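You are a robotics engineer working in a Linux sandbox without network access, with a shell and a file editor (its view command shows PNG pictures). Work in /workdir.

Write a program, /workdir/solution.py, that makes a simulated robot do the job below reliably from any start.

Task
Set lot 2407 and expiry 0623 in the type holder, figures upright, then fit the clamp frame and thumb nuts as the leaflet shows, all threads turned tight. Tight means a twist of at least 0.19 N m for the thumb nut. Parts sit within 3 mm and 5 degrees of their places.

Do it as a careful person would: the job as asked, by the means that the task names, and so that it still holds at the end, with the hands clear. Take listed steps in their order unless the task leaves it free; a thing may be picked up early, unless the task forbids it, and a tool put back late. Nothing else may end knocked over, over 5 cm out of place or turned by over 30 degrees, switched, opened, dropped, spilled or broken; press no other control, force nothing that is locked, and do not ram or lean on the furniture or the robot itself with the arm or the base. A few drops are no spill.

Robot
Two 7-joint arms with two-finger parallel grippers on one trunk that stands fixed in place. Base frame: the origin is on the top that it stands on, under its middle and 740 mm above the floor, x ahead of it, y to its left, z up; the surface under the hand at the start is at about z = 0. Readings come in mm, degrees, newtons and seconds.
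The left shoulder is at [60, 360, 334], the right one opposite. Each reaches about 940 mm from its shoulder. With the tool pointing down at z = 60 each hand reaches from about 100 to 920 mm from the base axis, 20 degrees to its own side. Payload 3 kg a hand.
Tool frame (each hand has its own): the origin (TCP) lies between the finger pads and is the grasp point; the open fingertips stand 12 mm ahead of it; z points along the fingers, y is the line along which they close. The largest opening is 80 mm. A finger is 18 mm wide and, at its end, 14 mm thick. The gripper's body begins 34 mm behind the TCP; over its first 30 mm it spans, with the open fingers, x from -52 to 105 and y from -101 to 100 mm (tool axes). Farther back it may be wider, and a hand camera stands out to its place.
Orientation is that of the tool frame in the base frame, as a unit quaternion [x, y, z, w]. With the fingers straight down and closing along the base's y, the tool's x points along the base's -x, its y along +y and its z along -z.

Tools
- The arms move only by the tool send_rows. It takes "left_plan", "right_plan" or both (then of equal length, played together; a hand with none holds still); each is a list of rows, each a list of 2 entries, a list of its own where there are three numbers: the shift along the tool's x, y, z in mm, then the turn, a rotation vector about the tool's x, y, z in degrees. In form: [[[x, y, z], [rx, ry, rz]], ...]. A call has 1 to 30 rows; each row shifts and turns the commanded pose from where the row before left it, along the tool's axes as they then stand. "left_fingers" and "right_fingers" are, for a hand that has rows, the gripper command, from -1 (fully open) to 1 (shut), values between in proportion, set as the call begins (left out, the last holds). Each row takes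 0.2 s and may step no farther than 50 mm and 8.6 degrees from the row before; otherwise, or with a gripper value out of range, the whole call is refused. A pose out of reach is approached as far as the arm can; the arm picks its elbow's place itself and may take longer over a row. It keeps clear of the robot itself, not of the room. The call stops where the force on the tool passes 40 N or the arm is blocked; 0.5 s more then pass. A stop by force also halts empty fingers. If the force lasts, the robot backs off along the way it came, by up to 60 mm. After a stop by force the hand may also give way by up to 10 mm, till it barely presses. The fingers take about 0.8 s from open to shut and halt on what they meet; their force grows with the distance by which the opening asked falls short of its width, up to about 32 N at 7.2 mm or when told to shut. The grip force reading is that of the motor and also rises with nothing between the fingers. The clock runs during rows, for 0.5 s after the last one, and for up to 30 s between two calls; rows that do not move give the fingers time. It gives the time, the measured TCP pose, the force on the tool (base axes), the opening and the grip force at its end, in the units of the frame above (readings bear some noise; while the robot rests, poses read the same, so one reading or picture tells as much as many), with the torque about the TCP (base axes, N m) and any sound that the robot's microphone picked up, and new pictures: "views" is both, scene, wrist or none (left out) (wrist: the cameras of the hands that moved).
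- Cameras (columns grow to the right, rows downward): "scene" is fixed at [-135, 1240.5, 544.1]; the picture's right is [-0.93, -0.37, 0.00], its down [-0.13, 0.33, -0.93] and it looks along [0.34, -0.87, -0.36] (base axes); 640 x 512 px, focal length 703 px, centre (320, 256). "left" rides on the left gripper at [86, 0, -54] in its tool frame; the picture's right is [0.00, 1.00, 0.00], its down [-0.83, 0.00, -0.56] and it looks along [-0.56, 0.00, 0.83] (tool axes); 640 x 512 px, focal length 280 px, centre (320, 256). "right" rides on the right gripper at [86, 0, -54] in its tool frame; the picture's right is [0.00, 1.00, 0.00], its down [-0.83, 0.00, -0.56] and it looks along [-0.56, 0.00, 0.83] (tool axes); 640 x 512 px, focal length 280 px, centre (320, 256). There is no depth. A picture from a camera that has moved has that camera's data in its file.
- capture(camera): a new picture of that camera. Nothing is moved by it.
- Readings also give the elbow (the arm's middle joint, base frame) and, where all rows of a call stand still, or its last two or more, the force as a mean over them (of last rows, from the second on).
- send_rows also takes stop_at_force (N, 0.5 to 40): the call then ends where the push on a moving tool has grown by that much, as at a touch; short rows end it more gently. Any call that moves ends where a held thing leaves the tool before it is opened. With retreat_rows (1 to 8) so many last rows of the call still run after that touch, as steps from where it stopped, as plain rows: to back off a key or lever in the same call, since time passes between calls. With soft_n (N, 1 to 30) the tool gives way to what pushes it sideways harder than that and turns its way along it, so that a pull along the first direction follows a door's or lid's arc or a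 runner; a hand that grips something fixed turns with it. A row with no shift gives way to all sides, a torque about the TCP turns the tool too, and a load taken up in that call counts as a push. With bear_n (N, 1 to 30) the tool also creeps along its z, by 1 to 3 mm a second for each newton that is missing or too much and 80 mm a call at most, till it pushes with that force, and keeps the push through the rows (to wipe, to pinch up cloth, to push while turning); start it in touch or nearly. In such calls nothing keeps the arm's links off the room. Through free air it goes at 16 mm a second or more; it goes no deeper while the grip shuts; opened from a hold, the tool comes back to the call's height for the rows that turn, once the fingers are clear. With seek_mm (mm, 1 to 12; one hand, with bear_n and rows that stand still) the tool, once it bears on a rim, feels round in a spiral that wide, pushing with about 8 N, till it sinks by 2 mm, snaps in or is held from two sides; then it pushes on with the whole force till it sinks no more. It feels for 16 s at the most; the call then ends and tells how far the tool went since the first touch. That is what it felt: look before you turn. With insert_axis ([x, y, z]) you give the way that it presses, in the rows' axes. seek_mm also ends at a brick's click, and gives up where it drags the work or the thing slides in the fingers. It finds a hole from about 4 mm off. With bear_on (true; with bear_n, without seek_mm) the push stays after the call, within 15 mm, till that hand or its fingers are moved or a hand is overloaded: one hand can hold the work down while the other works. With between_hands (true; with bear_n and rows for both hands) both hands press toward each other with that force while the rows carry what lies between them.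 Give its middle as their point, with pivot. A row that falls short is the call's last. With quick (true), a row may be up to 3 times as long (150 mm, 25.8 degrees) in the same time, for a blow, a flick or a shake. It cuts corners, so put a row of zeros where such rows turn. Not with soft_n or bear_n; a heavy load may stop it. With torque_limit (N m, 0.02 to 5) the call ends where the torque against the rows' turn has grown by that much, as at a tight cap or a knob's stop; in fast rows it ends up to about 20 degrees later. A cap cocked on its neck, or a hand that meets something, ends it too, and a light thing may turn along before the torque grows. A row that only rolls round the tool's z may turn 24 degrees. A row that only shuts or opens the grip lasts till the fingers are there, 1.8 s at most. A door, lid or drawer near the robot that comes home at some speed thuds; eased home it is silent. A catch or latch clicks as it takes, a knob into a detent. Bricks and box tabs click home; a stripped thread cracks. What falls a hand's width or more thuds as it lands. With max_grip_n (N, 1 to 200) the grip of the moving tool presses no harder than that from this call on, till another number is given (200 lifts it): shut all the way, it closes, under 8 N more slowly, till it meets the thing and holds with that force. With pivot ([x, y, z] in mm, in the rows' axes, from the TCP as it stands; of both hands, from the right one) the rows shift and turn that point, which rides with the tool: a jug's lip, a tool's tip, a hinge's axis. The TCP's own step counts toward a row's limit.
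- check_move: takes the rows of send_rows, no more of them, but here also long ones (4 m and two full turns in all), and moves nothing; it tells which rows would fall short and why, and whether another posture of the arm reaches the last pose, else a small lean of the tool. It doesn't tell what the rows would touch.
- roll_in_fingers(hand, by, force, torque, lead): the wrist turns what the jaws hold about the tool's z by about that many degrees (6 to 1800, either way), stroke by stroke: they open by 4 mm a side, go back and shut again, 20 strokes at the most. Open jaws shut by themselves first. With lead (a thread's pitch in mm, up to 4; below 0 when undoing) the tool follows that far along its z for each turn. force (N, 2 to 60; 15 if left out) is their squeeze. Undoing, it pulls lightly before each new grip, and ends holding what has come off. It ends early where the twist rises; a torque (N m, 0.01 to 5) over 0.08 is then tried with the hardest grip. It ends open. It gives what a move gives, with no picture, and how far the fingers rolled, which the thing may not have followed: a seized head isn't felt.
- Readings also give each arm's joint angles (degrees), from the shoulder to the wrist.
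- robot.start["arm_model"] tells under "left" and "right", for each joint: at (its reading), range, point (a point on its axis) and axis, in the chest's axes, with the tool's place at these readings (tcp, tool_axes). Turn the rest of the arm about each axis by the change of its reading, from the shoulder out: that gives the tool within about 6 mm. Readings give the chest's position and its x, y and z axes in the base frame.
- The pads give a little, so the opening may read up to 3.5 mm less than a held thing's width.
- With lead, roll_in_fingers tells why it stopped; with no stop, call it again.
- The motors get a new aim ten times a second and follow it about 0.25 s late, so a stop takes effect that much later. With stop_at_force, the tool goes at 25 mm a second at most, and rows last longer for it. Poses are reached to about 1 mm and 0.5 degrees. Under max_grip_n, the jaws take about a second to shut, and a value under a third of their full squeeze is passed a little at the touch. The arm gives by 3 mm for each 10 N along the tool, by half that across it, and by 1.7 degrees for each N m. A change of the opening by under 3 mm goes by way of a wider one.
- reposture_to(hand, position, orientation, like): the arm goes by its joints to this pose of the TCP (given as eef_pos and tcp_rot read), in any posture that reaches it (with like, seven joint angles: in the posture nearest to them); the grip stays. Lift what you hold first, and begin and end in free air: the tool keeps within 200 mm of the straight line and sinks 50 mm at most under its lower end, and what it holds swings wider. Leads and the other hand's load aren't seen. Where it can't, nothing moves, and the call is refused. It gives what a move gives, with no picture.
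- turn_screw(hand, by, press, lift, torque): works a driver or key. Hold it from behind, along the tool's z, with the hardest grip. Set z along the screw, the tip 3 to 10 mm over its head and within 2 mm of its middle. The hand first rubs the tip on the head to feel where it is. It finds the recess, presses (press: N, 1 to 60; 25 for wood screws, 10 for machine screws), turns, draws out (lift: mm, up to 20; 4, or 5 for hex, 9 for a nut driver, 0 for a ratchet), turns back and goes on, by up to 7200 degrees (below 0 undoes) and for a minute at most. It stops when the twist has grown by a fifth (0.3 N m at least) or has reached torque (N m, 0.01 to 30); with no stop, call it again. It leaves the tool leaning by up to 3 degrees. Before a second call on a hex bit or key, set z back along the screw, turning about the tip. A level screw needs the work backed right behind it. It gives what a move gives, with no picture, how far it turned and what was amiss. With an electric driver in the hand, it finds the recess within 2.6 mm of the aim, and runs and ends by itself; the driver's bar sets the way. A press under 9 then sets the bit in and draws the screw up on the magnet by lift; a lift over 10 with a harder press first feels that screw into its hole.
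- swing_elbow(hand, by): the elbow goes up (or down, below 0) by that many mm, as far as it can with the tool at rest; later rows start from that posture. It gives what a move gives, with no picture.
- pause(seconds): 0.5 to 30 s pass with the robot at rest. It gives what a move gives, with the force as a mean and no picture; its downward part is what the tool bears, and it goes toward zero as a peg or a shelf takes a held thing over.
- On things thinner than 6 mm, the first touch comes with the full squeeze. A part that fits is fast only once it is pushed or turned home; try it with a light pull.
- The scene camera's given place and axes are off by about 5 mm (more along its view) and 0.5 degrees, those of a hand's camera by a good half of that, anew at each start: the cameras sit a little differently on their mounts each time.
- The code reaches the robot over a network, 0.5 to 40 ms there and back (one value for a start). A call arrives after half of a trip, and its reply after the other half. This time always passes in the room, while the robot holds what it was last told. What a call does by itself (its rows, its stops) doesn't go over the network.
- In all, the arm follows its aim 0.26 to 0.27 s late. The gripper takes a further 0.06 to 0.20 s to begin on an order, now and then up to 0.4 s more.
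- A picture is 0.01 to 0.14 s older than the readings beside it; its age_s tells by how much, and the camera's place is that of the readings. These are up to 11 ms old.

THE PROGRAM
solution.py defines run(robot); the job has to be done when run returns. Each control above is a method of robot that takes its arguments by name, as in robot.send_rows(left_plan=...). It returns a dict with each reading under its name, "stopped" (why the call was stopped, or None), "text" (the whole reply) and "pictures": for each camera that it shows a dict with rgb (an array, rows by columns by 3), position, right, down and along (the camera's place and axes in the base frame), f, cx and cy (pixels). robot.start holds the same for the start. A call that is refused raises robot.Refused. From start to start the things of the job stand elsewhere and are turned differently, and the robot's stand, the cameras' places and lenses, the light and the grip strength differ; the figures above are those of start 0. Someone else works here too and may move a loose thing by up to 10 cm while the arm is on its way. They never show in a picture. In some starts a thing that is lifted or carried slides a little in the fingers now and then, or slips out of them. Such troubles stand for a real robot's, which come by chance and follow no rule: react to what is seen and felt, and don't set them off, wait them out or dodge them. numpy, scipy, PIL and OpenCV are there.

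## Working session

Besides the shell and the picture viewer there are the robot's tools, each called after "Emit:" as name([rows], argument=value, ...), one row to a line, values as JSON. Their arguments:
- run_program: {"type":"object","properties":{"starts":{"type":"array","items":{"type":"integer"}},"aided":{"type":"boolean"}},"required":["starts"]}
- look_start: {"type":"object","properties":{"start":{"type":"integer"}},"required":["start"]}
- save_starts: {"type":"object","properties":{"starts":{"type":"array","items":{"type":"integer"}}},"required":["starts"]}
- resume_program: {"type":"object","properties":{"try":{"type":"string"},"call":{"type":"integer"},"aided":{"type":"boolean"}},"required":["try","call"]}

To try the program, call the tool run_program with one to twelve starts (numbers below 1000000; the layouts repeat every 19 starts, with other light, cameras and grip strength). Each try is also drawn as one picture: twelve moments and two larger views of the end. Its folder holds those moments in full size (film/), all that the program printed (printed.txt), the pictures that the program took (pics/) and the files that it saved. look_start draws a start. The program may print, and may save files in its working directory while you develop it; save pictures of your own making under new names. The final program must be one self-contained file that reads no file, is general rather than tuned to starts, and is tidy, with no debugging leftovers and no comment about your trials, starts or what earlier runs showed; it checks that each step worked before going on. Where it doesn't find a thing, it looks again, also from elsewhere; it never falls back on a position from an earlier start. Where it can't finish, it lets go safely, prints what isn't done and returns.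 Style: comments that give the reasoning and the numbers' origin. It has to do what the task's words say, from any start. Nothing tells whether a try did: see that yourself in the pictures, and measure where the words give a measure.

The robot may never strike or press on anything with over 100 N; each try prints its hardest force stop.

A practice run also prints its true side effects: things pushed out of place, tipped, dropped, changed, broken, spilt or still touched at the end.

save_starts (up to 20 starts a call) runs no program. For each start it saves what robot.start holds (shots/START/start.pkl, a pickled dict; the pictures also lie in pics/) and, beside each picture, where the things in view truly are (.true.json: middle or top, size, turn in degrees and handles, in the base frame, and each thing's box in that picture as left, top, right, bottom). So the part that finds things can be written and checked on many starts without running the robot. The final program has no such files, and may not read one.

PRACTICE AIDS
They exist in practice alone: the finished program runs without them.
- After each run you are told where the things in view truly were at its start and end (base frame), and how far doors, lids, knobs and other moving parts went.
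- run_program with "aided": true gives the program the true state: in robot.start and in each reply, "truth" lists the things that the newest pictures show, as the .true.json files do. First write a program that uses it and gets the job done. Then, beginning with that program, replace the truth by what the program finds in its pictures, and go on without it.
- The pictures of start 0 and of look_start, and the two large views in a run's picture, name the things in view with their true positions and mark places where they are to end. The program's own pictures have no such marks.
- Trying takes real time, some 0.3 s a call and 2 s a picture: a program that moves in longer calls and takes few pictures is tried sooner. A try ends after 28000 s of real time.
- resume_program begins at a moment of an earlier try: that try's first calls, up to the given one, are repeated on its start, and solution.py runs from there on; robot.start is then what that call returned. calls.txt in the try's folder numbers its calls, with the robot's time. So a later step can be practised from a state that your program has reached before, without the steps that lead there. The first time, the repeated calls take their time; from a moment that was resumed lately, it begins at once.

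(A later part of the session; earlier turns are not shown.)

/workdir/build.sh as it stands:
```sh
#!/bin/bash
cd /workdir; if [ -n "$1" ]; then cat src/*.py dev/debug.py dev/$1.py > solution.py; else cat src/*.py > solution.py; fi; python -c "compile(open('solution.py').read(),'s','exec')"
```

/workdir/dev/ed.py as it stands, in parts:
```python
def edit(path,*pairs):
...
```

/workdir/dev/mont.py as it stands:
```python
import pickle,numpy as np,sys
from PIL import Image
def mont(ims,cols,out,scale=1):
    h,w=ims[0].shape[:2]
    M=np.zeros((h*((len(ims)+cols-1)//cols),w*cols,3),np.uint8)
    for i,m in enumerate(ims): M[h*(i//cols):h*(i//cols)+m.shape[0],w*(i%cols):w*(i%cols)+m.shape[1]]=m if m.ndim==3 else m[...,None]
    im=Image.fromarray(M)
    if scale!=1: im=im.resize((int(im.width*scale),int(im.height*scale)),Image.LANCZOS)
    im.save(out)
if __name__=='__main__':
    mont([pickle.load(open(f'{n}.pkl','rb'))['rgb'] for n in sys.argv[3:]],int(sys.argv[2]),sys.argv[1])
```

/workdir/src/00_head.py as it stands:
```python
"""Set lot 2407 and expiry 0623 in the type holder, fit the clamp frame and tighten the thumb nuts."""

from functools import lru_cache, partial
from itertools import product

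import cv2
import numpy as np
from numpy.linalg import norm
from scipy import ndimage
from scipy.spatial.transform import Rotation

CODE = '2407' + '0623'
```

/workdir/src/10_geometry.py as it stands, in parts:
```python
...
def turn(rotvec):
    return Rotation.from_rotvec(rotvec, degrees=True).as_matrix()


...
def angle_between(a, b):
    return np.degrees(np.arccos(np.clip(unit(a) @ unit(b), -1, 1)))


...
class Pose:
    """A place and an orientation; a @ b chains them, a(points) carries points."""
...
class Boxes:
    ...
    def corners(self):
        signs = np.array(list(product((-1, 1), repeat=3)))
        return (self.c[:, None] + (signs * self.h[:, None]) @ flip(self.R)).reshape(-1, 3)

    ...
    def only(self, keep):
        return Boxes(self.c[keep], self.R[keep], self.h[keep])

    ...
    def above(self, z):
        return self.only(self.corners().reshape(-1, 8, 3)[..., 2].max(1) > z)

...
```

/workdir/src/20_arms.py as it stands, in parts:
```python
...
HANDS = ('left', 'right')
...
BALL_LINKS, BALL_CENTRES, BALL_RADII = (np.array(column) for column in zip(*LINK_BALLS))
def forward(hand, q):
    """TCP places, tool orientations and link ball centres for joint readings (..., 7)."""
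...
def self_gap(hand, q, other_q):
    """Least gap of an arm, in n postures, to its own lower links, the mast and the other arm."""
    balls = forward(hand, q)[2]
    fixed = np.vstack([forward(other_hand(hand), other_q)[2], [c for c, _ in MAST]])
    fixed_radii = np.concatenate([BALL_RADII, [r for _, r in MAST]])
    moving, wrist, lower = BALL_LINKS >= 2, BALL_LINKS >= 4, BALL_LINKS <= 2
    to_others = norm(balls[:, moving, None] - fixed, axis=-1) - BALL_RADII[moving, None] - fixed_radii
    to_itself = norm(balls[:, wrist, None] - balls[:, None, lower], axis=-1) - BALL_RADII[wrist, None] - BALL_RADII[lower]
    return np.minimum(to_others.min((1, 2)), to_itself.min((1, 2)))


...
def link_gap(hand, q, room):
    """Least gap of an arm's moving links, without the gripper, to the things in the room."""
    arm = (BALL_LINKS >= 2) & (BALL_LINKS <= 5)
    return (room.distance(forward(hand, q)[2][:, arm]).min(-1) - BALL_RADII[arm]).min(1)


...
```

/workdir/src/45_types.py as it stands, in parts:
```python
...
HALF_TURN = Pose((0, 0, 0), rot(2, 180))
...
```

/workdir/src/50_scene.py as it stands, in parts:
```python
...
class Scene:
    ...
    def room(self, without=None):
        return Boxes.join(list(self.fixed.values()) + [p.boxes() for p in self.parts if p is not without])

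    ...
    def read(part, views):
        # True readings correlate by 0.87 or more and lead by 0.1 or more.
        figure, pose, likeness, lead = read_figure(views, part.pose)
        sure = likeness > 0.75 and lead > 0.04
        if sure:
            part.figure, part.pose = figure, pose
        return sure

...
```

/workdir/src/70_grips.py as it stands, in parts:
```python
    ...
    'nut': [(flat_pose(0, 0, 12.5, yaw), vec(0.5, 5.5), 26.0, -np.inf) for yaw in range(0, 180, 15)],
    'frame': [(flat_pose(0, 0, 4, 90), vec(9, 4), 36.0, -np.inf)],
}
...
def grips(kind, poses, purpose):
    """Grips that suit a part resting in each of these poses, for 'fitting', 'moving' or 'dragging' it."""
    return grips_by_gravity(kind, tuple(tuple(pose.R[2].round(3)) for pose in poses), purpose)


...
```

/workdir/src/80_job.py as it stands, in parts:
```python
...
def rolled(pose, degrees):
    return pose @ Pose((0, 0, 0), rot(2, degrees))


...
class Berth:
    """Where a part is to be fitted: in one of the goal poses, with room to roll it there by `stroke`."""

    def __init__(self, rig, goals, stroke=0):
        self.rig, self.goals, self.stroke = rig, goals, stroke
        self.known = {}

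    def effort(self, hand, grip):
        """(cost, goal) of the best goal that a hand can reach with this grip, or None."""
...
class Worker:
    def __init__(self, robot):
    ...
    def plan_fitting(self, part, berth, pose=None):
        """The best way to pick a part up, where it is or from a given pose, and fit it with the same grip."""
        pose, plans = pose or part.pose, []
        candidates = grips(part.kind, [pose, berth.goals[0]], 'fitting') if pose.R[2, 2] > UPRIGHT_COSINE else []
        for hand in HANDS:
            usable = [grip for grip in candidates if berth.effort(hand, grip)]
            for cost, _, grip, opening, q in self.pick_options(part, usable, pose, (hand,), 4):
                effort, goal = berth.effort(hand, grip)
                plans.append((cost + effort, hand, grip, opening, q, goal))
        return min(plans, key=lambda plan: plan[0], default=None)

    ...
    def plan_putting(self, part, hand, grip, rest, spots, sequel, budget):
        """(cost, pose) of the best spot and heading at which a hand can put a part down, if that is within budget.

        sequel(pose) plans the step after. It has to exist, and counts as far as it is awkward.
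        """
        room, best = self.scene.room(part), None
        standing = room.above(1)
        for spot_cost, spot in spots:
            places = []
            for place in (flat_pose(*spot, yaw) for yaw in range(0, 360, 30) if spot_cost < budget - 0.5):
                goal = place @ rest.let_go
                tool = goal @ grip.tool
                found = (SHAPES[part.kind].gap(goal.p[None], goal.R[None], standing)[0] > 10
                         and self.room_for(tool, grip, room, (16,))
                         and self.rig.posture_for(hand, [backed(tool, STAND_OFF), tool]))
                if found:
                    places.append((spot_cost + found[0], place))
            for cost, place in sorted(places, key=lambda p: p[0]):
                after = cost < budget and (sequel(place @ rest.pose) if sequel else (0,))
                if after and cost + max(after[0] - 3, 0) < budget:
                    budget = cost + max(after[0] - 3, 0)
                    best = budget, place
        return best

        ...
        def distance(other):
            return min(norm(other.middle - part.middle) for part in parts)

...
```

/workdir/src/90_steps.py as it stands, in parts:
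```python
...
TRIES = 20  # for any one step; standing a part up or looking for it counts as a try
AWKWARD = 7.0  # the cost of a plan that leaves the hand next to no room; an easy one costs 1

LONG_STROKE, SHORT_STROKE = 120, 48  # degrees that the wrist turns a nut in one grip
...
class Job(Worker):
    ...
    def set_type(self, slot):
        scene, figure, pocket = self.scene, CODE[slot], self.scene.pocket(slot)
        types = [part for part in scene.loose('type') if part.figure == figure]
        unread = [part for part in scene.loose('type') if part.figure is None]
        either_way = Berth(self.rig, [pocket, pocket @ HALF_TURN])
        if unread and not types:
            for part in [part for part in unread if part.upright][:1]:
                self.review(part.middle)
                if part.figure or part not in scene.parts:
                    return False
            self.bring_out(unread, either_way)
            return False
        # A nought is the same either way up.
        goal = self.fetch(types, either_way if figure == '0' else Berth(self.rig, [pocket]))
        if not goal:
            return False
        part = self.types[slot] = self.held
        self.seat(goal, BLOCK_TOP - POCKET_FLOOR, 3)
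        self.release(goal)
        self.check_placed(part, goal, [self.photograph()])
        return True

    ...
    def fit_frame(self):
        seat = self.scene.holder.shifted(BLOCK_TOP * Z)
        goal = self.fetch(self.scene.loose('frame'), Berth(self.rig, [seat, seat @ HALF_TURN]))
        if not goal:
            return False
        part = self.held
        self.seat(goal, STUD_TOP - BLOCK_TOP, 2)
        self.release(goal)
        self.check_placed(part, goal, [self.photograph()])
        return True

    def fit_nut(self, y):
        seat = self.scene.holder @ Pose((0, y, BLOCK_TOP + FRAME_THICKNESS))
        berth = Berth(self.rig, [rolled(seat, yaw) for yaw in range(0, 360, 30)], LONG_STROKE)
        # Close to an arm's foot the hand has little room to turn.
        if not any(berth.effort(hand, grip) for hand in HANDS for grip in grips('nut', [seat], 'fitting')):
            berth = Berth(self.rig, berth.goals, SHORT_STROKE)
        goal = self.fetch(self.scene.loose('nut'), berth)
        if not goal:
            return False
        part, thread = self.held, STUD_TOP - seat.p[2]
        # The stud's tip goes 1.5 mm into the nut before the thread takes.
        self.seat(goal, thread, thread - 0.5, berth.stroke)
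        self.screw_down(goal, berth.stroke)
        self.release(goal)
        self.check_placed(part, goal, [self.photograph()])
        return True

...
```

```bash
cd /workdir; ls -la runs/024_start44/pics; cat dev/dv.py; cat /tmp/sim.py; cat /tmp/a.py
```

```text
total 1212
drwxr-xr-x 2 agent agent   4096 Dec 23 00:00 .
drwxr-xr-x 3 agent agent   4096 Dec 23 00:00 ..
-rw-r--r-- 1 agent agent    190 Jan  1  1970 000_left.json
-rw-r--r-- 1 agent agent 363041 Jan  1  1970 000_left.png
-rw-r--r-- 1 agent agent    194 Jan  1  1970 000_right.json
-rw-r--r-- 1 agent agent 397463 Jan  1  1970 000_right.png
-rw-r--r-- 1 agent agent    196 Jan  1  1970 000_scene.json
-rw-r--r-- 1 agent agent 453743 Jan  1  1970 000_scene.png
import pickle,glob,sys,os
for _f in sorted(glob.glob('/workdir/src/*.py')): exec(compile(open(_f).read(),_f,'exec'))
from mont import mont
np.set_printoptions(suppress=True,precision=2,linewidth=200)
def load(run):
    d='/workdir/runs/'+run; mounts={h:NOMINAL_MOUNT for h in HANDS}; out=[]
    for r in pickle.load(open(d+'/views.pkl','rb')):
        v=View(dict(rgb=cv2.imdecode(r['png'],1),f=280.,cx=320.,cy=256.),r['hand'],Pose(r['p'],r['R']),r['opening'],mounts); v.tag=r['tag']; v.truth=r.get('truth'); out.append(v)
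    return out

RUNS=['009_start0']+[f'010_start{i}' for i in (3,5,10,11,13,16,17)]
def truth(V,tags=('survey',)):
    T={}
    for v in V:
        if v.tag in tags:
            for t in v.truth: T[(t['name'],round(t['centre'][0]/8),round(t['centre'][1]/8))]=t
    return list(T.values())
def crop(v,c,half=40,zoom=4,draw=(),img=None):
    px=v.project(c).round(); im=v.rgb if img is None else np.clip(np.repeat(img[...,None],3,2),0,255).astype(np.uint8)
    M=np.array([[zoom,0,-zoom*(px[0]-half)],[0,zoom,-zoom*(px[1]-half)]],float)
    out=cv2.warpAffine(np.ascontiguousarray(im),M,(2*half*zoom,)*2,flags=cv2.INTER_CUBIC)
    for pts,col in draw:
        for q in (v.project(pts)@M[:,:2].T+M[:,2]).reshape(-1,2): cv2.circle(out,tuple(int(round(k)) for k in np.clip(q,-1e4,1e4)),1,col,-1)
    return out
def log(*a): pass
def calibrated(run):
    """views of a full run, with mounts refitted from its first views"""
    V=load(run); f=f'/tmp/cal2_{run}.pkl'
    import re
    text=open(f'/workdir/runs/{run}/log.txt').read()
    m=re.search(r'PARTS \[(.*?)\] (\S+)',text); H=flat_pose(*map(float,m[1].split()),float(m[2]))
    n=len(re.findall(r' photo ',text[:m.start()]))
    if not os.path.exists(f):
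        d={}
        for hand in HANDS:
            _,mm,q=fit_edges([v for v in V[:n] if v.hand==hand],'grey',lambda v,p:POCKET_EDGES,H,vec(10,10,.01,.01,.01,3),(7,5,3,1.5,1,1),0.02,hand); d[hand]=(mm.p,mm.R)
        pickle.dump(d,open(f,'wb'))
    for h,m in pickle.load(open(f,'rb')).items(): V[0].mounts[h]=Pose(*m)
    return V,H,n
def wire(boxes,n=12):
    c=boxes.corners().reshape(-1,8,3); t=np.linspace(0,1,n)[:,None]
    return np.concatenate([b[i]+t*(b[i^k]-b[i]) for b in c for i in range(8) for k in (1,2,4) if i<i^k])
class FakeRobot:
    def __init__(s):
        s.start={}
        for h in HANDS:
            p,R,_=forward(h,PARKED); s.start.update({f'{h}_eef_pos':p,f'{h}_tcp_rot':Rotation.from_matrix(R).as_quat(),f'{h}_joint angles':PARKED,f'{h}_finger_gap':80})
def fake_job(i):
    """a Job whose scene holds layout i's true fixed things"""
    import layouts
    job=Job(FakeRobot()); sc=job.scene; del sc.fixed['unknown']; T=layouts.things(i)
    for t in T:
        P=flat_pose(*t['centre'][:2],0,t['yaw']+90)
        if t['name']=='type board': sc.board=P; sc.fixed['board']=BOARD.at(P); sc.holder=P@Pose((-105,-275,0)); sc.fixed['holder']=HOLDER.at(sc.holder)
        if t['name']=='code leaflet': sc.fixed['leaflet']=LEAFLET.at(P@Pose((-68,0,0)))
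        if t['name']=='blue clamp frame': sc.parts.append(Part('frame',P.shifted(14*Z)))
        if 'figure' in t['name'] and t['tilt']<5: sc.parts.append(Part('type',P.shifted((t['centre'][2]-14)*Z)))
        if t['name']=='thumb nut': sc.parts.append(Part('nut',P))
    return job,T
def real_job(run,name='survey'):
    job=Job(FakeRobot()); d=pickle.load(open(f'/workdir/runs/{run}/state_{name}.pkl','rb')); sc=job.scene; P=lambda p: p and Pose(*p)
    job.rig.mounts.update({h:P(m) for h,m in d['mounts'].items()}); sc.holder,sc.board=P(d['holder']),P(d['board'])
    sc.fixed={k:Boxes(*b) for k,b in d['fixed'].items()}; sc.fixed['bases']=ARM_BASES; sc.furnish()
    for kind,pose,figure,placed in d['parts']: sc.parts.append(Part(kind,P(pose),figure)); sc.parts[-1].placed=placed
    return job
import sys; sys.path.insert(0,'/workdir/dev')
from dv import *
import time
seed=int(sys.argv[1]); jitter=float(sys.argv[2]); rng=np.random.default_rng(seed)
for run in sys.argv[3:]:
    job=real_job(run); sc=job.scene
    t0=time.time(); print(run,end=': ')
    for k,part in enumerate(sc.loose()):
        keep=part.pose
        while jitter and part.kind!='frame':
            part.pose=flat_pose(*(keep.p[:2]+rng.uniform(40,100)*rot(2,rng.uniform(0,360))[:2,0]),keep.p[2] if not keep.R[2,2]>.97 else 0,rng.uniform(0,360))@Pose((0,0,0),keep.R)
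            if SHAPES[part.kind].gap(part.pose.p[None],part.pose.R[None],sc.room(part).above(1))[0]>8 and min(norm(part.middle[:2]-b) for b in ((60,360),(60,-360),(-27,0)))>117 and part.middle[0]>60: break
        pk=sc.pocket(int(rng.choice([i for i,c in enumerate(CODE) if part.figure in (None,c)]))); seat=sc.holder.shifted(32*Z); st=sc.holder@Pose((0,rng.choice(STUDS_Y),40))
        goals,stroke={'type':([pk],0),'frame':([seat,seat@HALF_TURN],0),'nut':([rolled(st,a) for a in range(0,360,30)],120)}[part.kind]
        berth=Berth(job.rig,goals,stroke)
        if stroke and not any(berth.effort(hand, grip) for hand in HANDS for grip in grips('nut',[st],'fitting')): berth=Berth(job.rig,goals,48)
        out=f'{part.kind[0]}{part.figure or ""}{part.middle[:2].round().astype(int)}'; n=0; t1=time.time()
        for n in range(5):
            plan=job.plan_fitting(part,berth)
            if plan: out+=f' F{plan[0]:.1f}l{angle_between(plan[2].tool.R[:,2],-Z):.0f}'; break
            plan=job.plan_moving(part,berth)
            if plan: out+=f' M{plan[0]:.1f}w{plan[2].width:.0f}'; part.pose=plan[5]@plan[6].pose; continue
            plan=job.plan_dragging(part)
            if plan: out+=f' D{plan[0]:.1f}w{plan[2].width:.0f}'; part.pose=part.pose.shifted(plan[5]); continue
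            out+=' NONE'; break
        if n or 'NONE' in out or plan[0]>3 or 'l0' not in out: print(out,f'({time.time()-t1:.0f}s)',end='; ')
        part.pose=keep
    print(f'{time.time()-t0:.0f}s',flush=True)
import sys,time; sys.path.insert(0,'/workdir/dev')
from dv import *
for run in sys.argv[1:]:
    job=real_job(run); sc=job.scene; t=time.time()
    if run.endswith('38'): sc.holder=flat_pose(260,150,0,0); sc.furnish()
    sc.fixed['full holder']=FULL_HOLDER.at(sc.holder)
    c=[p for p in sc.loose() if sc.fixed['holder'].distance(p.middle).min()<100 and not job.pick_options(p,grips(p.kind,[p.pose],'moving'),enough=1)]
    del sc.fixed['full holder']; print(run,f'{time.time()-t:.0f}s')
    for p in c:
        t=time.time(); m=job.plan_moving(p,None); print('  ',p.kind,p.middle,'move',m and round(m[0],1),f'{time.time()-t:.0f}s',end=' ')
        d=job.plan_dragging(p); tool=d and p.pose@d[2].tool; print('drag',d and (round(d[0],1),d[1],d[2].width,d[3],d[5],tool.p-p.middle,round(tool.yaw),round(angle_between(tool.R[:,2],-Z)),round(foot_gap(tool))),f'{time.time()-t:.0f}s',flush=True)
```

```bash
cd /workdir; sed -i "s/'frame': \[(flat_pose(0, 0, 4, 90), vec(9, 4), 36.0, -np.inf)\]/'frame': [(flat_pose(0, 0, 4, 90), vec(7, 4), 36.0, -np.inf)]/" src/70_grips.py
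cat > /tmp/g2.py <<'E'
import sys; sys.path.insert(0,'/workdir/dev')
from dv import *
P=Pose((0,0,0))
for k in ('type','nut','frame'):
    for g in grips(k,[P,P],'fitting')[:3]: print(k,g.tool.p,round(g.cost,2),g.width,round(angle_between(g.tool.R[:,2],-Z)))
E
python /tmp/g2.py; ./build.sh full; time python /tmp/sim.py 0 0 023_start44 023_start48 023_start50
```

```text
type [ 0.   0.  25.5] 0.21 16.0 0
type [ 0.   0.  25.5] 0.21 16.0 0
type [-0.   -4.78 22.9 ] 1.51 16.0 15
nut [ 0.   0.  15.5] 0.0 26.0 0
nut [ 0.   0.  15.5] 0.0 26.0 0
nut [ 0.   0.  15.5] 0.0 26.0 0
frame [ 0.   0.  13.5] 0.39 36.0 0
frame [ 0.   0.  13.5] 0.39 36.0 0
Still running in the background as job /tmp/bash_jobs.1000/9e2417cffbfd (pid 6235).
```

```bash
cat /tmp/bash_jobs.1000/9e2417cffbfd/stdout; ps aux --sort=-%cpu | head -5
```

```text
type [ 0.   0.  25.5] 0.21 16.0 0
type [ 0.   0.  25.5] 0.21 16.0 0
type [-0.   -4.78 22.9 ] 1.51 16.0 15
nut [ 0.   0.  15.5] 0.0 26.0 0
nut [ 0.   0.  15.5] 0.0 26.0 0
nut [ 0.   0.  15.5] 0.0 26.0 0
frame [ 0.   0.  13.5] 0.39 36.0 0
frame [ 0.   0.  13.5] 0.39 36.0 0
USER       PID %CPU %MEM    VSZ   RSS TTY      STAT START   TIME COMMAND
root      5208  0.7  0.0      0     0 ?        I    Dec22   0:34 [kdamond.0]
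root         1  0.3  0.3  66188 13836 ?        S<Ll Dec22   1:32 /process_api --firecracker-init --addr 0.0.0.0:2024 --max-ws-buffer-size 32768 --block-local-connections --log-vsock-port 5002 --control-vsock-port 5001 --listen-vsock-port 2024 --tcp-readiness-only --auth-required
```

```bash
kill -- -$(cat /tmp/bash_jobs.1000/9e2417cffbfd/pid); cd /workdir; cat > /tmp/prof.py <<'E'
import sys,signal,cProfile,pstats
sys.argv=['sim','0','0','023_start44']
def h(*a): raise KeyboardInterrupt
signal.signal(signal.SIGALRM,h); signal.alarm(120)
pr=cProfile.Profile()
try: pr.runctx(open('/tmp/sim.py').read(),{'__name__':'m'},None)
except KeyboardInterrupt: pass
print()
pstats.Stats(pr).sort_stats('cumtime').print_stats(22)
E
python /tmp/prof.py | cut -c1-170
```

```text
023_start44: f[ 283 -499] F6.3l0 (0s); t[268 -60] M6.9w16 M5.4w16 F1.5l0 (10s); 
         7064308 function calls (7047432 primitive calls) in 119.999 seconds

   Ordered by: cumulative time
   List reduced from 2364 to 22 due to restriction <22>

   ncalls  tottime  percall  cumtime  percall filename:lineno(function)
    422/1    0.006    0.000  120.001  120.001 {built-in method builtins.exec}
        3    0.001    0.000  117.190   39.063 /workdir/src/80_job.py:127(plan_moving)
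       21    0.032    0.002  112.573    5.361 /workdir/src/80_job.py:159(plan_putting)
     2777    0.921    0.000  107.620    0.039 /workdir/src/60_rig.py:132(posture_for)
      872    0.060    0.000   91.621    0.105 /workdir/src/80_job.py:100(pick_options)
      414    0.021    0.000   89.550    0.216 /workdir/src/80_job.py:116(plan_fitting)
     2098    0.029    0.000   83.967    0.040 /workdir/src/60_rig.py:162(effort)
     5169    1.536    0.000   69.411    0.013 /workdir/src/20_arms.py:131(link_gap)
    10851    9.363    0.001   67.858    0.006 /workdir/src/10_geometry.py:116(distance)
   166792   37.629    0.000   37.629    0.000 {method 'reduce' of 'numpy.ufunc' objects}
     5169   10.651    0.002   30.069    0.006 /workdir/src/20_arms.py:112(self_gap)
    10851   27.763    0.003   27.763    0.003 {built-in method numpy._core._multiarray_umath.c_einsum}
    31076    0.062    0.000   17.948    0.001 {method 'max' of 'numpy.ndarray' objects}
     3465    0.089    0.000    7.960    0.002 /workdir/src/80_job.py:90(room_for)
    15509    2.733    0.000    7.494    0.000 /workdir/src/20_arms.py:63(forward)
     5670    1.178    0.000    7.345    0.001 /workdir/src/10_geometry.py:121(gap)
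     5325    1.722    0.000    4.649    0.001 /workdir/src/20_arms.py:80(postures)
   524414    2.837    0.000    2.951    0.000 /workdir/src/10_geometry.py:32(apply)
      502    0.006    0.000    2.396    0.005 /workdir/src/70_grips.py:29(grips)
```

```bash
cd /workdir; cat > /tmp/e1.py <<'E'
import sys; sys.path.insert(0,'/workdir/dev')
from ed import edit
edit('00_head.py',("from scipy.spatial.transform import Rotation","from scipy.spatial.distance import cdist\nfrom scipy.spatial.transform import Rotation"))
edit('20_arms.py',
("""    to_others = norm(balls[:, moving, None] - fixed, axis=-1) - BALL_RADII[moving, None] - fixed_radii
""","""    to_others = (cdist(balls[:, moving].reshape(-1, 3), fixed) - fixed_radii).min(1).reshape(len(q), -1) - BALL_RADII[moving]
"""),
("np.minimum(to_others.min((1, 2)), to_itself","np.minimum(to_others.min(1), to_itself"),
("""    \"\"\"Least gap of an arm's moving links, without the gripper, to the things in the room.\"\"\"
    arm = (BALL_LINKS >= 2) & (BALL_LINKS <= 5)
    return (room.distance(forward(hand, q)[2][:, arm]).min(-1) - BALL_RADII[arm]).min(1)
""","""    \"\"\"Least gap, up to 50 mm, of an arm's moving links without the gripper to the things in the room.\"\"\"
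    arm = (BALL_LINKS >= 2) & (BALL_LINKS <= 5)
    balls = forward(hand, q)[2][:, arm]
    near = room.above((balls[..., 2] - BALL_RADII[arm]).min() - 50)
    return (near.distance(balls) - BALL_RADII[arm, None]).min((1, 2), initial=50)
"""))
edit('10_geometry.py',
("return self.only(self.corners().reshape(-1, 8, 3)[..., 2].max(1) > z)","return self.only(self.c[:, 2] + (abs(self.R[:, 2]) * self.h).sum(1) > z)"))
edit('80_job.py',
("""    def __init__(self, rig, goals, stroke=0):
        self.rig, self.goals, self.stroke = rig, goals, stroke
        self.known = {}
""","""    def __init__(self, rig, kind, goals, stroke=0):
        self.rig, self.goals, self.stroke = rig, goals, stroke
        self.known = {}
        efforts = ((grip, self.effort(hand, grip)) for hand in HANDS for grip in grips(kind, goals[:1], 'fitting'))
        self.least_cost = min((grip.cost + effort[0] for grip, effort in efforts if effort), default=None)
"""),
("plans.append((cost + effort, hand, grip, opening, q, goal))","plans.append((cost + effort - berth.least_cost, hand, grip, opening, q, goal))"),
("""        \"\"\"The best way to pick a part up, where it is or from a given pose, and fit it with the same grip.\"\"\"
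""","""        \"\"\"The best way to pick a part up, where it is or from a given pose, and fit it with the same grip.

        Its cost leaves out what any way into that berth would cost.
        \"\"\"
"""),
("if after and cost + max(after[0] - 3, 0) < budget:\n                    budget = cost + max(after[0] - 3, 0)","if after and cost + max(after[0] - 2.5, 0) < budget:\n                    budget = cost + max(after[0] - 2.5, 0)"))
edit('90_steps.py',
("Berth(self.rig, [pocket, pocket @ HALF_TURN])","Berth(self.rig, 'type', [pocket, pocket @ HALF_TURN])"),
("Berth(self.rig, [pocket]))","Berth(self.rig, 'type', [pocket]))"),
("Berth(self.rig, [seat, seat @ HALF_TURN])","Berth(self.rig, 'frame', [seat, seat @ HALF_TURN])"),
("Berth(self.rig, [rolled(seat","Berth(self.rig, 'nut', [rolled(seat"),
("""        # Close to an arm's foot the hand has little room to turn.
        if not any(berth.effort(hand, grip) for hand in HANDS for grip in grips('nut', [seat], 'fitting')):
            berth = Berth(self.rig, berth.goals, SHORT_STROKE)
""","""        if berth.least_cost is None:  # close to an arm's foot the hand has little room to turn
            berth = Berth(self.rig, 'nut', berth.goals, SHORT_STROKE)
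"""),
("AWKWARD = 7.0  # the cost of a plan that leaves the hand next to no room; an easy one costs 1","AWKWARD = 6.5  # the cost of a plan that leaves the hand next to no room; an easy one costs under 1"))
E
python /tmp/e1.py
sed -i 's/berth=Berth(job.rig,goals,stroke)/berth=Berth(job.rig,part.kind,goals,stroke)/; s/if stroke and not any.*: berth=Berth(job.rig,goals,48)/if stroke and berth.least_cost is None: berth=Berth(job.rig,part.kind,goals,48)/' /tmp/sim.py
python /tmp/prof.py | cut -c1-400 | head -24
```

```text
023_start44: f[ 283 -499] F5.7l0 (0s); t[268 -60] M7.4w16 M5.4w16 F1.1l0 (5s); t3[ 263 -158] M1.5w16 F1.8l30 (3s); t2[280 229] F2.9l15 (0s); t2[126 194] M1.8w14 F2.2l15 (2s); n[ 128 -258] D18.3w26 M1.7w26 F1.1l0 (16s); 29s

         4723456 function calls (4705856 primitive calls) in 29.371 seconds

   Ordered by: cumulative time
   List reduced from 2370 to 22 due to restriction <22>

   ncalls  tottime  percall  cumtime  percall filename:lineno(function)
    422/1    0.006    0.000   29.376   29.376 {built-in method builtins.exec}
        6    0.002    0.000   19.908    3.318 /workdir/src/80_job.py:132(plan_moving)
      182    0.009    0.000   13.690    0.075 /workdir/src/70_grips.py:29(grips)
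       53    6.840    0.129   13.677    0.258 /workdir/src/70_grips.py:34(grips_by_gravity)
      126    0.031    0.000   10.134    0.080 /workdir/src/80_job.py:102(pick_options)
     1238    0.223    0.000    9.843    0.008 /workdir/src/60_rig.py:132(posture_for)
   160424    7.870    0.000    7.870    0.000 {method 'reduce' of 'numpy.ufunc' objects}
      730    0.004    0.000    6.150    0.008 /workdir/src/60_rig.py:162(effort)
        1    0.008    0.008    5.795    5.795 /workdir/src/80_job.py:188(plan_dragging)
     5871    0.657    0.000    4.433    0.001 /workdir/src/10_geometry.py:116(distance)
    11259    0.025    0.000    4.186    0.000 {method 'all' of 'numpy.ndarray' objects}
     3540    0.581    0.000    3.951    0.001 /workdir/src/10_geometry.py:121(gap)
     1341    0.034    0.000    3.746    0.003 /workdir/src/80_job.py:92(room_for)
     2111    0.118    0.000    3.604    0.002 /workdir/src/20_arms.py:131(link_gap)
     2111    0.540    0.000    3.569    0.002 /workdir/src/20_arms.py:112(self_gap)
```

```bash
cd /workdir; ./build.sh full
```

```text
(no output)
```

Emit:
run_program(starts=[63,57,69,58,59,60], aided=true)

```text
start 63: the program ran to its end; ended at 1199 s after 615 calls; force stops 0; side effects: none; picture: runs/025_start63/film.png
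truly, at the start (base frame, mm): figure two type middle [280.0, 229.0, 14.0], turned -52.0 degrees; figure four type middle [329.0, 176.0, 14.0], turned -134.0 degrees; figure zero type middle [394.0, -270.0, 14.0], turned -35.0 degrees; figure seven type middle [329.0, -325.0, 14.0], turned 113.0 degrees; figure zero type middle [305.0, -189.0, 14.0], turned 8.0 degrees; figure six type middle [267.0, -60.0, 7.0], turned -33.0 degrees; figure two type middle [126.0, 193.0, 14.0], turned 177.0 degrees; figure three type middle [263.0, -157.0, 14.0], turned -39.0 degrees; blue clamp frame middle [283.0, -498.0, 18.0], turned -71.0 degrees; thumb nut middle [128.0, -258.0, 9.0], turned -4.0 degrees; thumb nut middle [284.0, -250.0, 9.0], turned -102.0 degrees; code leaflet middle [545.0, -175.0, 133.0], turned -91.0 degrees; figure one type middle [364.0, -5.0, 22.0], turned -85.0 degrees; frame rest middle [283.0, -498.0, 7.0], turned -71.0 degrees; type board middle [340.0, -23.0, 7.0], turned -85.0 degrees; figure eight type middle [322.0, -105.0, 22.0], turned -85.0 degrees
truly, at the end (base frame, mm): figure two type middle [210.0, -128.0, 34.0], turned -89.0 degrees; figure four type middle [210.0, -147.0, 34.0], turned -90.0 degrees; figure zero type middle [210.0, -215.0, 34.0], turned 90.0 degrees; figure seven type middle [210.0, -184.0, 34.0], turned -90.0 degrees; figure zero type middle [210.0, -166.0, 34.0], turned -90.0 degrees; figure six type middle [210.0, -235.0, 34.0], turned -90.0 degrees; figure two type middle [263.0, 135.0, 14.0], turned -96.0 degrees; figure three type middle [263.0, -157.0, 14.0], turned -39.0 degrees; blue clamp frame middle [283.0, -498.0, 18.0], turned -71.0 degrees; thumb nut middle [284.0, -250.0, 9.0], turned -102.0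 degrees
figure 2 in pocket 1: the fingers did not close on the type as they should
figure 6 in pocket 6: the type has slipped
figure 2 in pocket 7: the fingers did not close on the type as they should
figure 2 in pocket 7: the fingers did not close on the type as they should
figure 2 in pocket 7: the fingers did not close on the type as they should
figure 2 in pocket 7: the fingers did not close on the type as they should
figure 2 in pocket 7: the fingers did not close on the type as they should
figure 2 in pocket 7: the fingers did not close on the type as they should
figure 2 in pocket 7: the fingers did not close on the type as they should
figure 2 in pocket 7: the fingers did not close on the type as they should
figure 2 in pocket 7: the fingers did not close on the type as they should
figure 2 in pocket 7: the fingers did not close on the type as they should
figure 2 in pocket 7: the fingers did not close on the type as they should
figure 2 in pocket 7: the fingers did not close on the type as they should
figure 2 in pocket 7: the fingers did not close on the type as they should
figure 2 in pocket 7: the fingers did not close on the type as they should
figure 2 in pocket 7: the fingers did not close on the type as they should
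figure 2 in pocket 7: the fingers did not close on the type as they should
figure 2 in pocket 7: the fingers did not close on the type as they should
figure 2 in pocket 7: the fingers did not close on the type as they should
figure 2 in pocket 7: the fingers did not close on the type as they should
undone ['figure 2 in pocket 7', 'figure 3 in pocket 8', 'proofreading the code', 'the clamp frame', 'the thumb nut at the LOT end', 'the thumb nut at the EXP end']

start 57: the program ran to its end; ended at 888 s after 436 calls; force stops 0; side effects: none; picture: runs/025_start57/film.png
truly, at the start (base frame, mm): figure two type middle [386.0, 184.0, 14.0], turned -125.0 degrees; figure four type middle [227.0, 213.0, 22.0], turned -2.0 degrees; figure zero type middle [400.0, 280.0, 14.0], turned -17.0 degrees; figure seven type middle [170.0, 505.0, 14.0], turned 48.0 degrees; figure zero type middle [223.0, 257.0, 22.0], turned 46.0 degrees; figure six type middle [365.0, 111.0, 14.0], turned -60.0 degrees; figure two type middle [329.0, 43.0, 14.0], turned 81.0 degrees; figure three type middle [453.0, 389.0, 14.0], turned 172.0 degrees; blue clamp frame middle [445.0, -112.0, 18.0], turned -100.0 degrees; thumb nut middle [220.0, -104.0, 9.0], turned -9.0 degrees; thumb nut middle [269.0, -35.0, 9.0], turned -95.0 degrees; figure one type middle [390.0, 441.0, 22.0], turned -90.0 degrees; code leaflet middle [588.0, 257.0, 133.0], turned -90.0 degrees; type board middle [365.0, 425.0, 7.0], turned -90.0 degrees; figure five type middle [340.0, 441.0, 22.0], turned -90.0 degrees; figure eight type middle [340.0, 345.0, 22.0], turned -90.0 degrees
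truly, at the end (base frame, mm): figure two type middle [260.0, 222.0, 34.0], turned -89.0 degrees; figure four type middle [260.0, 204.0, 34.0], turned -90.0 degrees; figure zero type middle [260.0, 184.0, 34.0], turned 90.0 degrees; figure seven type middle [166.0, 508.0, 14.0], turned 49.0 degrees; figure zero type middle [223.0, 257.0, 22.0], turned 46.0 degrees; figure six type middle [365.0, 111.0, 14.0], turned -60.0 degrees; figure two type middle [329.0, 43.0, 14.0], turned 81.0 degrees; figure three type middle [453.0, 389.0, 14.0], turned 172.0 degrees; blue clamp frame middle [445.0, -112.0, 18.0], turned -100.0 degrees; thumb nut middle [220.0, -104.0, 9.0], turned -9.0 degrees; thumb nut middle [269.0, -35.0, 9.0], turned -95.0 degrees
figure 7 in pocket 4: the fingers did not close on the type as they should
figure 7 in pocket 4: the fingers did not close on the type as they should
figure 7 in pocket 4: the fingers did not close on the type as they should
figure 7 in pocket 4: the fingers did not close on the type as they should
figure 7 in pocket 4: the fingers did not close on the type as they should
figure 7 in pocket 4: the fingers did not close on the type as they should
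figure 7 in pocket 4: the fingers did not close on the type as they should
figure 7 in pocket 4: the fingers did not close on the type as they should
figure 7 in pocket 4: the fingers did not close on the type as they should
figure 7 in pocket 4: the fingers did not close on the type as they should
figure 7 in pocket 4: the fingers did not close on the type as they should
figure 7 in pocket 4: the fingers did not close on the type as they should
figure 7 in pocket 4: the fingers did not close on the type as they should
figure 7 in pocket 4: the fingers did not close on the type as they should
figure 7 in pocket 4: the fingers did not close on the type as they should
figure 7 in pocket 4: the fingers did not close on the type as they should
figure 7 in pocket 4: the fingers did not close on the type as they should
figure 7 in pocket 4: the fingers did not close on the type as they should
figure 7 in pocket 4: the fingers did not close on the type as they should
figure 7 in pocket 4: the fingers did not close on the type as they should
undone ['figure 7 in pocket 4', 'figure 0 in pocket 5', 'figure 6 in pocket 6', 'figure 2 in pocket 7', 'figure 3 in pocket 8', 'proofreading the code', 'the clamp frame', 'the thumb nut at the LOT end', 'the thumb nut at the EXP end']

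start 69: the program ran to its end; ended at 1097 s after 612 calls; force stops 0; side effects: none; picture: runs/025_start69/film.png
truly, at the start (base frame, mm): figure two type middle [433.0, 88.0, 14.0], turned -171.0 degrees; figure four type middle [340.0, 509.0, 14.0], turned -19.0 degrees; figure zero type middle [338.0, 200.0, 14.0], turned 4.0 degrees; figure seven type middle [168.0, 313.0, 14.0], turned 148.0 degrees; figure zero type middle [202.0, 236.0, 14.0], turned -109.0 degrees; figure six type middle [256.0, 349.0, 14.0], turned -81.0 degrees; figure two type middle [307.0, 141.0, 7.0], turned -138.0 degrees; figure three type middle [438.0, 186.0, 14.0], turned 129.0 degrees; blue clamp frame middle [334.0, -192.0, 18.0], turned -74.0 degrees; thumb nut middle [300.0, -21.0, 9.0], turned 125.0 degrees; thumb nut middle [154.0, -219.0, 9.0], turned -127.0 degrees; figure one type middle [390.0, 341.0, 22.0], turned -90.0 degrees; figure five type middle [340.0, 341.0, 22.0], turned -90.0 degrees; type board middle [365.0, 325.0, 7.0], turned -90.0 degrees; code leaflet middle [584.0, 16.0, 133.0], turned -92.0 degrees; figure eight type middle [340.0, 245.0, 22.0], turned -90.0 degrees
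truly, at the end (base frame, mm): figure two type middle [260.0, 122.0, 34.0], turned -90.0 degrees; figure four type middle [260.0, 104.0, 34.0], turned -90.0 degrees; figure zero type middle [260.0, 84.0, 34.0], turned 90.0 degrees; figure seven type middle [260.0, 65.0, 34.0], turned -90.0 degrees; figure zero type middle [260.0, 34.0, 34.0], turned -90.0 degrees; figure six type middle [260.0, 15.0, 34.0], turned -90.0 degrees; figure two type middle [260.0, -3.0, 34.0], turned -90.0 degrees; figure three type middle [436.0, 183.0, 14.0], turned 127.0 degrees; blue clamp frame middle [334.0, -192.0, 18.0], turned -74.0 degrees; thumb nut middle [300.0, -21.0, 9.0], turned 125.0 degrees; thumb nut middle [154.0, -219.0, 9.0], turned -127.0 degrees
figure 7 in pocket 4: the right arm does not get there
figure 6 in pocket 6: the fingers did not close on the type as they should
figure 3 in pocket 8: the fingers did not close on the type as they should
figure 3 in pocket 8: the fingers did not close on the type as they should
figure 3 in pocket 8: the fingers did not close on the type as they should
figure 3 in pocket 8: the fingers did not close on the type as they should
figure 3 in pocket 8: the fingers did not close on the type as they should
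figure 3 in pocket 8: the fingers did not close on the type as they should
figure 3 in pocket 8: the fingers did not close on the type as they should
figure 3 in pocket 8: the fingers did not close on the type as they should
figure 3 in pocket 8: the fingers did not close on the type as they should
figure 3 in pocket 8: the fingers did not close on the type as they should
figure 3 in pocket 8: the fingers did not close on the type as they should
figure 3 in pocket 8: the fingers did not close on the type as they should
figure 3 in pocket 8: the fingers did not close on the type as they should
figure 3 in pocket 8: the fingers did not close on the type as they should
figure 3 in pocket 8: the fingers did not close on the type as they should
figure 3 in pocket 8: the fingers did not close on the type as they should
figure 3 in pocket 8: the fingers did not close on the type as they should
figure 3 in pocket 8: the fingers did not close on the type as they should
figure 3 in pocket 8: the fingers did not close on the type as they should
figure 3 in pocket 8: the fingers did not close on the type as they should
undone ['figure 3 in pocket 8', 'proofreading the code', 'the clamp frame', 'the thumb nut at the LOT end', 'the thumb nut at the EXP end']

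start 58: the program ran to its end; ended at 753 s after 354 calls; force stops 0; side effects: none; picture: runs/025_start58/film.png
truly, at the start (base frame, mm): figure two type middle [305.0, -134.0, 14.0], turned -25.0 degrees; figure four type middle [269.0, 295.0, 14.0], turned 26.0 degrees; figure zero type middle [467.0, 305.0, 14.0], turned -146.0 degrees; figure seven type middle [456.0, -66.0, 14.0], turned 83.0 degrees; figure zero type middle [467.0, 185.0, 14.0], turned -168.0 degrees; figure six type middle [322.0, -30.0, 14.0], turned 10.0 degrees; figure two type middle [401.0, -36.0, 14.0], turned 144.0 degrees; figure three type middle [369.0, -168.0, 14.0], turned 25.0 degrees; blue clamp frame middle [423.0, -334.0, 18.0], turned -85.0 degrees; code leaflet middle [606.0, -64.0, 133.0], turned -94.0 degrees; frame rest middle [423.0, -334.0, 7.0], turned -85.0 degrees; figure one type middle [390.0, 241.0, 22.0], turned -90.0 degrees; figure eight type middle [340.0, 145.0, 22.0], turned -90.0 degrees; type board middle [365.0, 225.0, 7.0], turned -90.0 degrees; figure five type middle [340.0, 241.0, 22.0], turned -90.0 degrees; magnifying glass middle [635.0, -550.0, 9.0], turned -70.0 degrees
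truly, at the end (base frame, mm): figure two type middle [260.0, -104.0, 34.0], turned -90.0 degrees; figure four type middle [260.0, 4.0, 34.0], turned -90.0 degrees; figure zero type middle [260.0, -66.0, 34.0], turned 90.0 degrees; figure seven type middle [260.0, -34.0, 34.0], turned -90.0 degrees; figure zero type middle [260.0, -16.0, 34.0], turned -90.0 degrees; figure six type middle [260.0, -84.0, 34.0], turned -90.0 degrees; figure two type middle [260.0, 22.0, 34.0], turned -90.0 degrees; figure three type middle [260.0, -123.0, 34.0], turned -90.0 degrees; blue clamp frame middle [260.0, -50.0, 36.0], turned -90.0 degrees; thumb nut middle [260.0, -168.0, 49.0], turned 4.0 degrees; thumb nut middle [260.0, 68.0, 49.0], turned -91.0 degrees
undone []

start 59: the program ran to its end; ended at 1034 s after 498 calls; force stops 0; side effects: none; picture: runs/025_start59/film.png
truly, at the start (base frame, mm): figure two type middle [312.0, 81.0, 7.0], turned -7.0 degrees; figure four type middle [98.0, 175.0, 14.0], turned 151.0 degrees; figure zero type middle [461.0, -28.0, 14.0], turned -112.0 degrees; figure seven type middle [366.0, -12.0, 14.0], turned -101.0 degrees; figure zero type middle [188.0, 274.0, 14.0], turned -94.0 degrees; figure six type middle [251.0, 360.0, 14.0], turned 168.0 degrees; figure two type middle [410.0, 76.0, 14.0], turned -51.0 degrees; figure three type middle [170.0, 143.0, 14.0], turned 42.0 degrees; blue clamp frame middle [436.0, -322.0, 18.0], turned -106.0 degrees; thumb nut middle [399.0, -116.0, 9.0], turned 126.0 degrees; thumb nut middle [314.0, -317.0, 9.0], turned 145.0 degrees; code leaflet middle [616.0, -72.0, 133.0], turned -90.0 degrees; figure one type middle [390.0, 241.0, 22.0], turned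 -90.0 degrees; frame rest middle [436.0, -322.0, 7.0], turned -106.0 degrees; figure eight type middle [340.0, 145.0, 22.0], turned -90.0 degrees; type board middle [365.0, 225.0, 7.0], turned -90.0 degrees
truly, at the end (base frame, mm): figure two type middle [312.0, 81.0, 7.0], turned -7.0 degrees; figure four type middle [95.0, 174.0, 14.0], turned 154.0 degrees; figure zero type middle [461.0, -28.0, 14.0], turned -112.0 degrees; figure seven type middle [366.0, -12.0, 14.0], turned -101.0 degrees; figure zero type middle [188.0, 274.0, 14.0], turned -94.0 degrees; figure six type middle [251.0, 360.0, 14.0], turned 168.0 degrees; figure two type middle [260.0, 22.0, 34.0], turned -90.0 degrees; figure three type middle [170.0, 143.0, 14.0], turned 42.0 degrees; blue clamp frame middle [436.0, -322.0, 18.0], turned -106.0 degrees; thumb nut middle [399.0, -116.0, 9.0], turned 126.0 degrees; thumb nut middle [314.0, -317.0, 9.0], turned 145.0 degrees
figure 4 in pocket 2: the fingers did not close on the type as they should
figure 4 in pocket 2: the fingers did not close on the type as they should
figure 4 in pocket 2: the fingers did not close on the type as they should
figure 4 in pocket 2: the fingers did not close on the type as they should
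figure 4 in pocket 2: the fingers did not close on the type as they should
figure 4 in pocket 2: the fingers did not close on the type as they should
figure 4 in pocket 2: the fingers did not close on the type as they should
figure 4 in pocket 2: the fingers did not close on the type as they should
figure 4 in pocket 2: the fingers did not close on the type as they should
figure 4 in pocket 2: the fingers did not close on the type as they should
figure 4 in pocket 2: the fingers did not close on the type as they should
figure 4 in pocket 2: the fingers did not close on the type as they should
figure 4 in pocket 2: the fingers did not close on the type as they should
figure 4 in pocket 2: the fingers did not close on the type as they should
figure 4 in pocket 2: the fingers did not close on the type as they should
figure 4 in pocket 2: the fingers did not close on the type as they should
figure 4 in pocket 2: the fingers did not close on the type as they should
figure 4 in pocket 2: the fingers did not close on the type as they should
figure 4 in pocket 2: the fingers did not close on the type as they should
figure 4 in pocket 2: the fingers did not close on the type as they should
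undone ['figure 4 in pocket 2', 'figure 0 in pocket 3', 'figure 7 in pocket 4', 'figure 0 in pocket 5', 'figure 6 in pocket 6', 'figure 2 in pocket 7', 'figure 3 in pocket 8', 'proofreading the code', 'the clamp frame', 'the thumb nut at the LOT end', 'the thumb nut at the EXP end']

start 60: the program ran to its end; ended at 894 s after 449 calls; force stops 0; side effects: none; picture: runs/025_start60/film.png
truly, at the start (base frame, mm): figure four type middle [413.0, 128.0, 14.0], turned 41.0 degrees; figure zero type middle [95.0, -13.0, 14.0], turned -107.0 degrees; figure seven type middle [290.0, -29.0, 14.0], turned -116.0 degrees; figure zero type middle [492.0, 94.0, 14.0], turned 178.0 degrees; figure six type middle [349.0, -26.0, 14.0], turned -12.0 degrees; figure two type middle [399.0, -11.0, 14.0], turned 107.0 degrees; figure three type middle [234.0, 81.0, 14.0], turned 137.0 degrees; blue clamp frame middle [300.0, -331.0, 18.0], turned -85.0 degrees; thumb nut middle [222.0, -415.0, 9.0], turned -120.0 degrees; thumb nut middle [229.0, -292.0, 9.0], turned -50.0 degrees; code leaflet middle [539.0, -192.0, 133.0], turned -94.0 degrees; frame rest middle [300.0, -331.0, 7.0], turned -85.0 degrees; figure one type middle [340.0, 191.0, 22.0], turned -90.0 degrees; figure eight type middle [290.0, 95.0, 22.0], turned -90.0 degrees; type board middle [315.0, 175.0, 7.0], turned -90.0 degrees; figure five type middle [290.0, 191.0, 22.0], turned -90.0 degrees
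truly, at the end (base frame, mm): figure two type middle [210.0, -28.0, 34.0], turned -90.0 degrees; figure four type middle [210.0, -47.0, 34.0], turned -90.0 degrees; figure zero type middle [210.0, -66.0, 34.0], turned -91.0 degrees; figure seven type middle [210.0, -85.0, 34.0], turned -90.0 degrees; figure zero type middle [210.0, -116.0, 34.0], turned -90.0 degrees; figure six type middle [210.0, -135.0, 34.0], turned -89.0 degrees; figure two type middle [210.0, -154.0, 34.0], turned -90.0 degrees; figure three type middle [210.0, -173.0, 34.0], turned -90.0 degrees; blue clamp frame middle [210.0, -101.0, 36.0], turned -90.0 degrees; thumb nut middle [210.0, -218.0, 49.0], turned -63.0 degrees; thumb nut middle [210.0, 18.0, 49.0], turned -112.0 degrees
figure 2 in pocket 7: the type has shifted in the fingers
undone []
```

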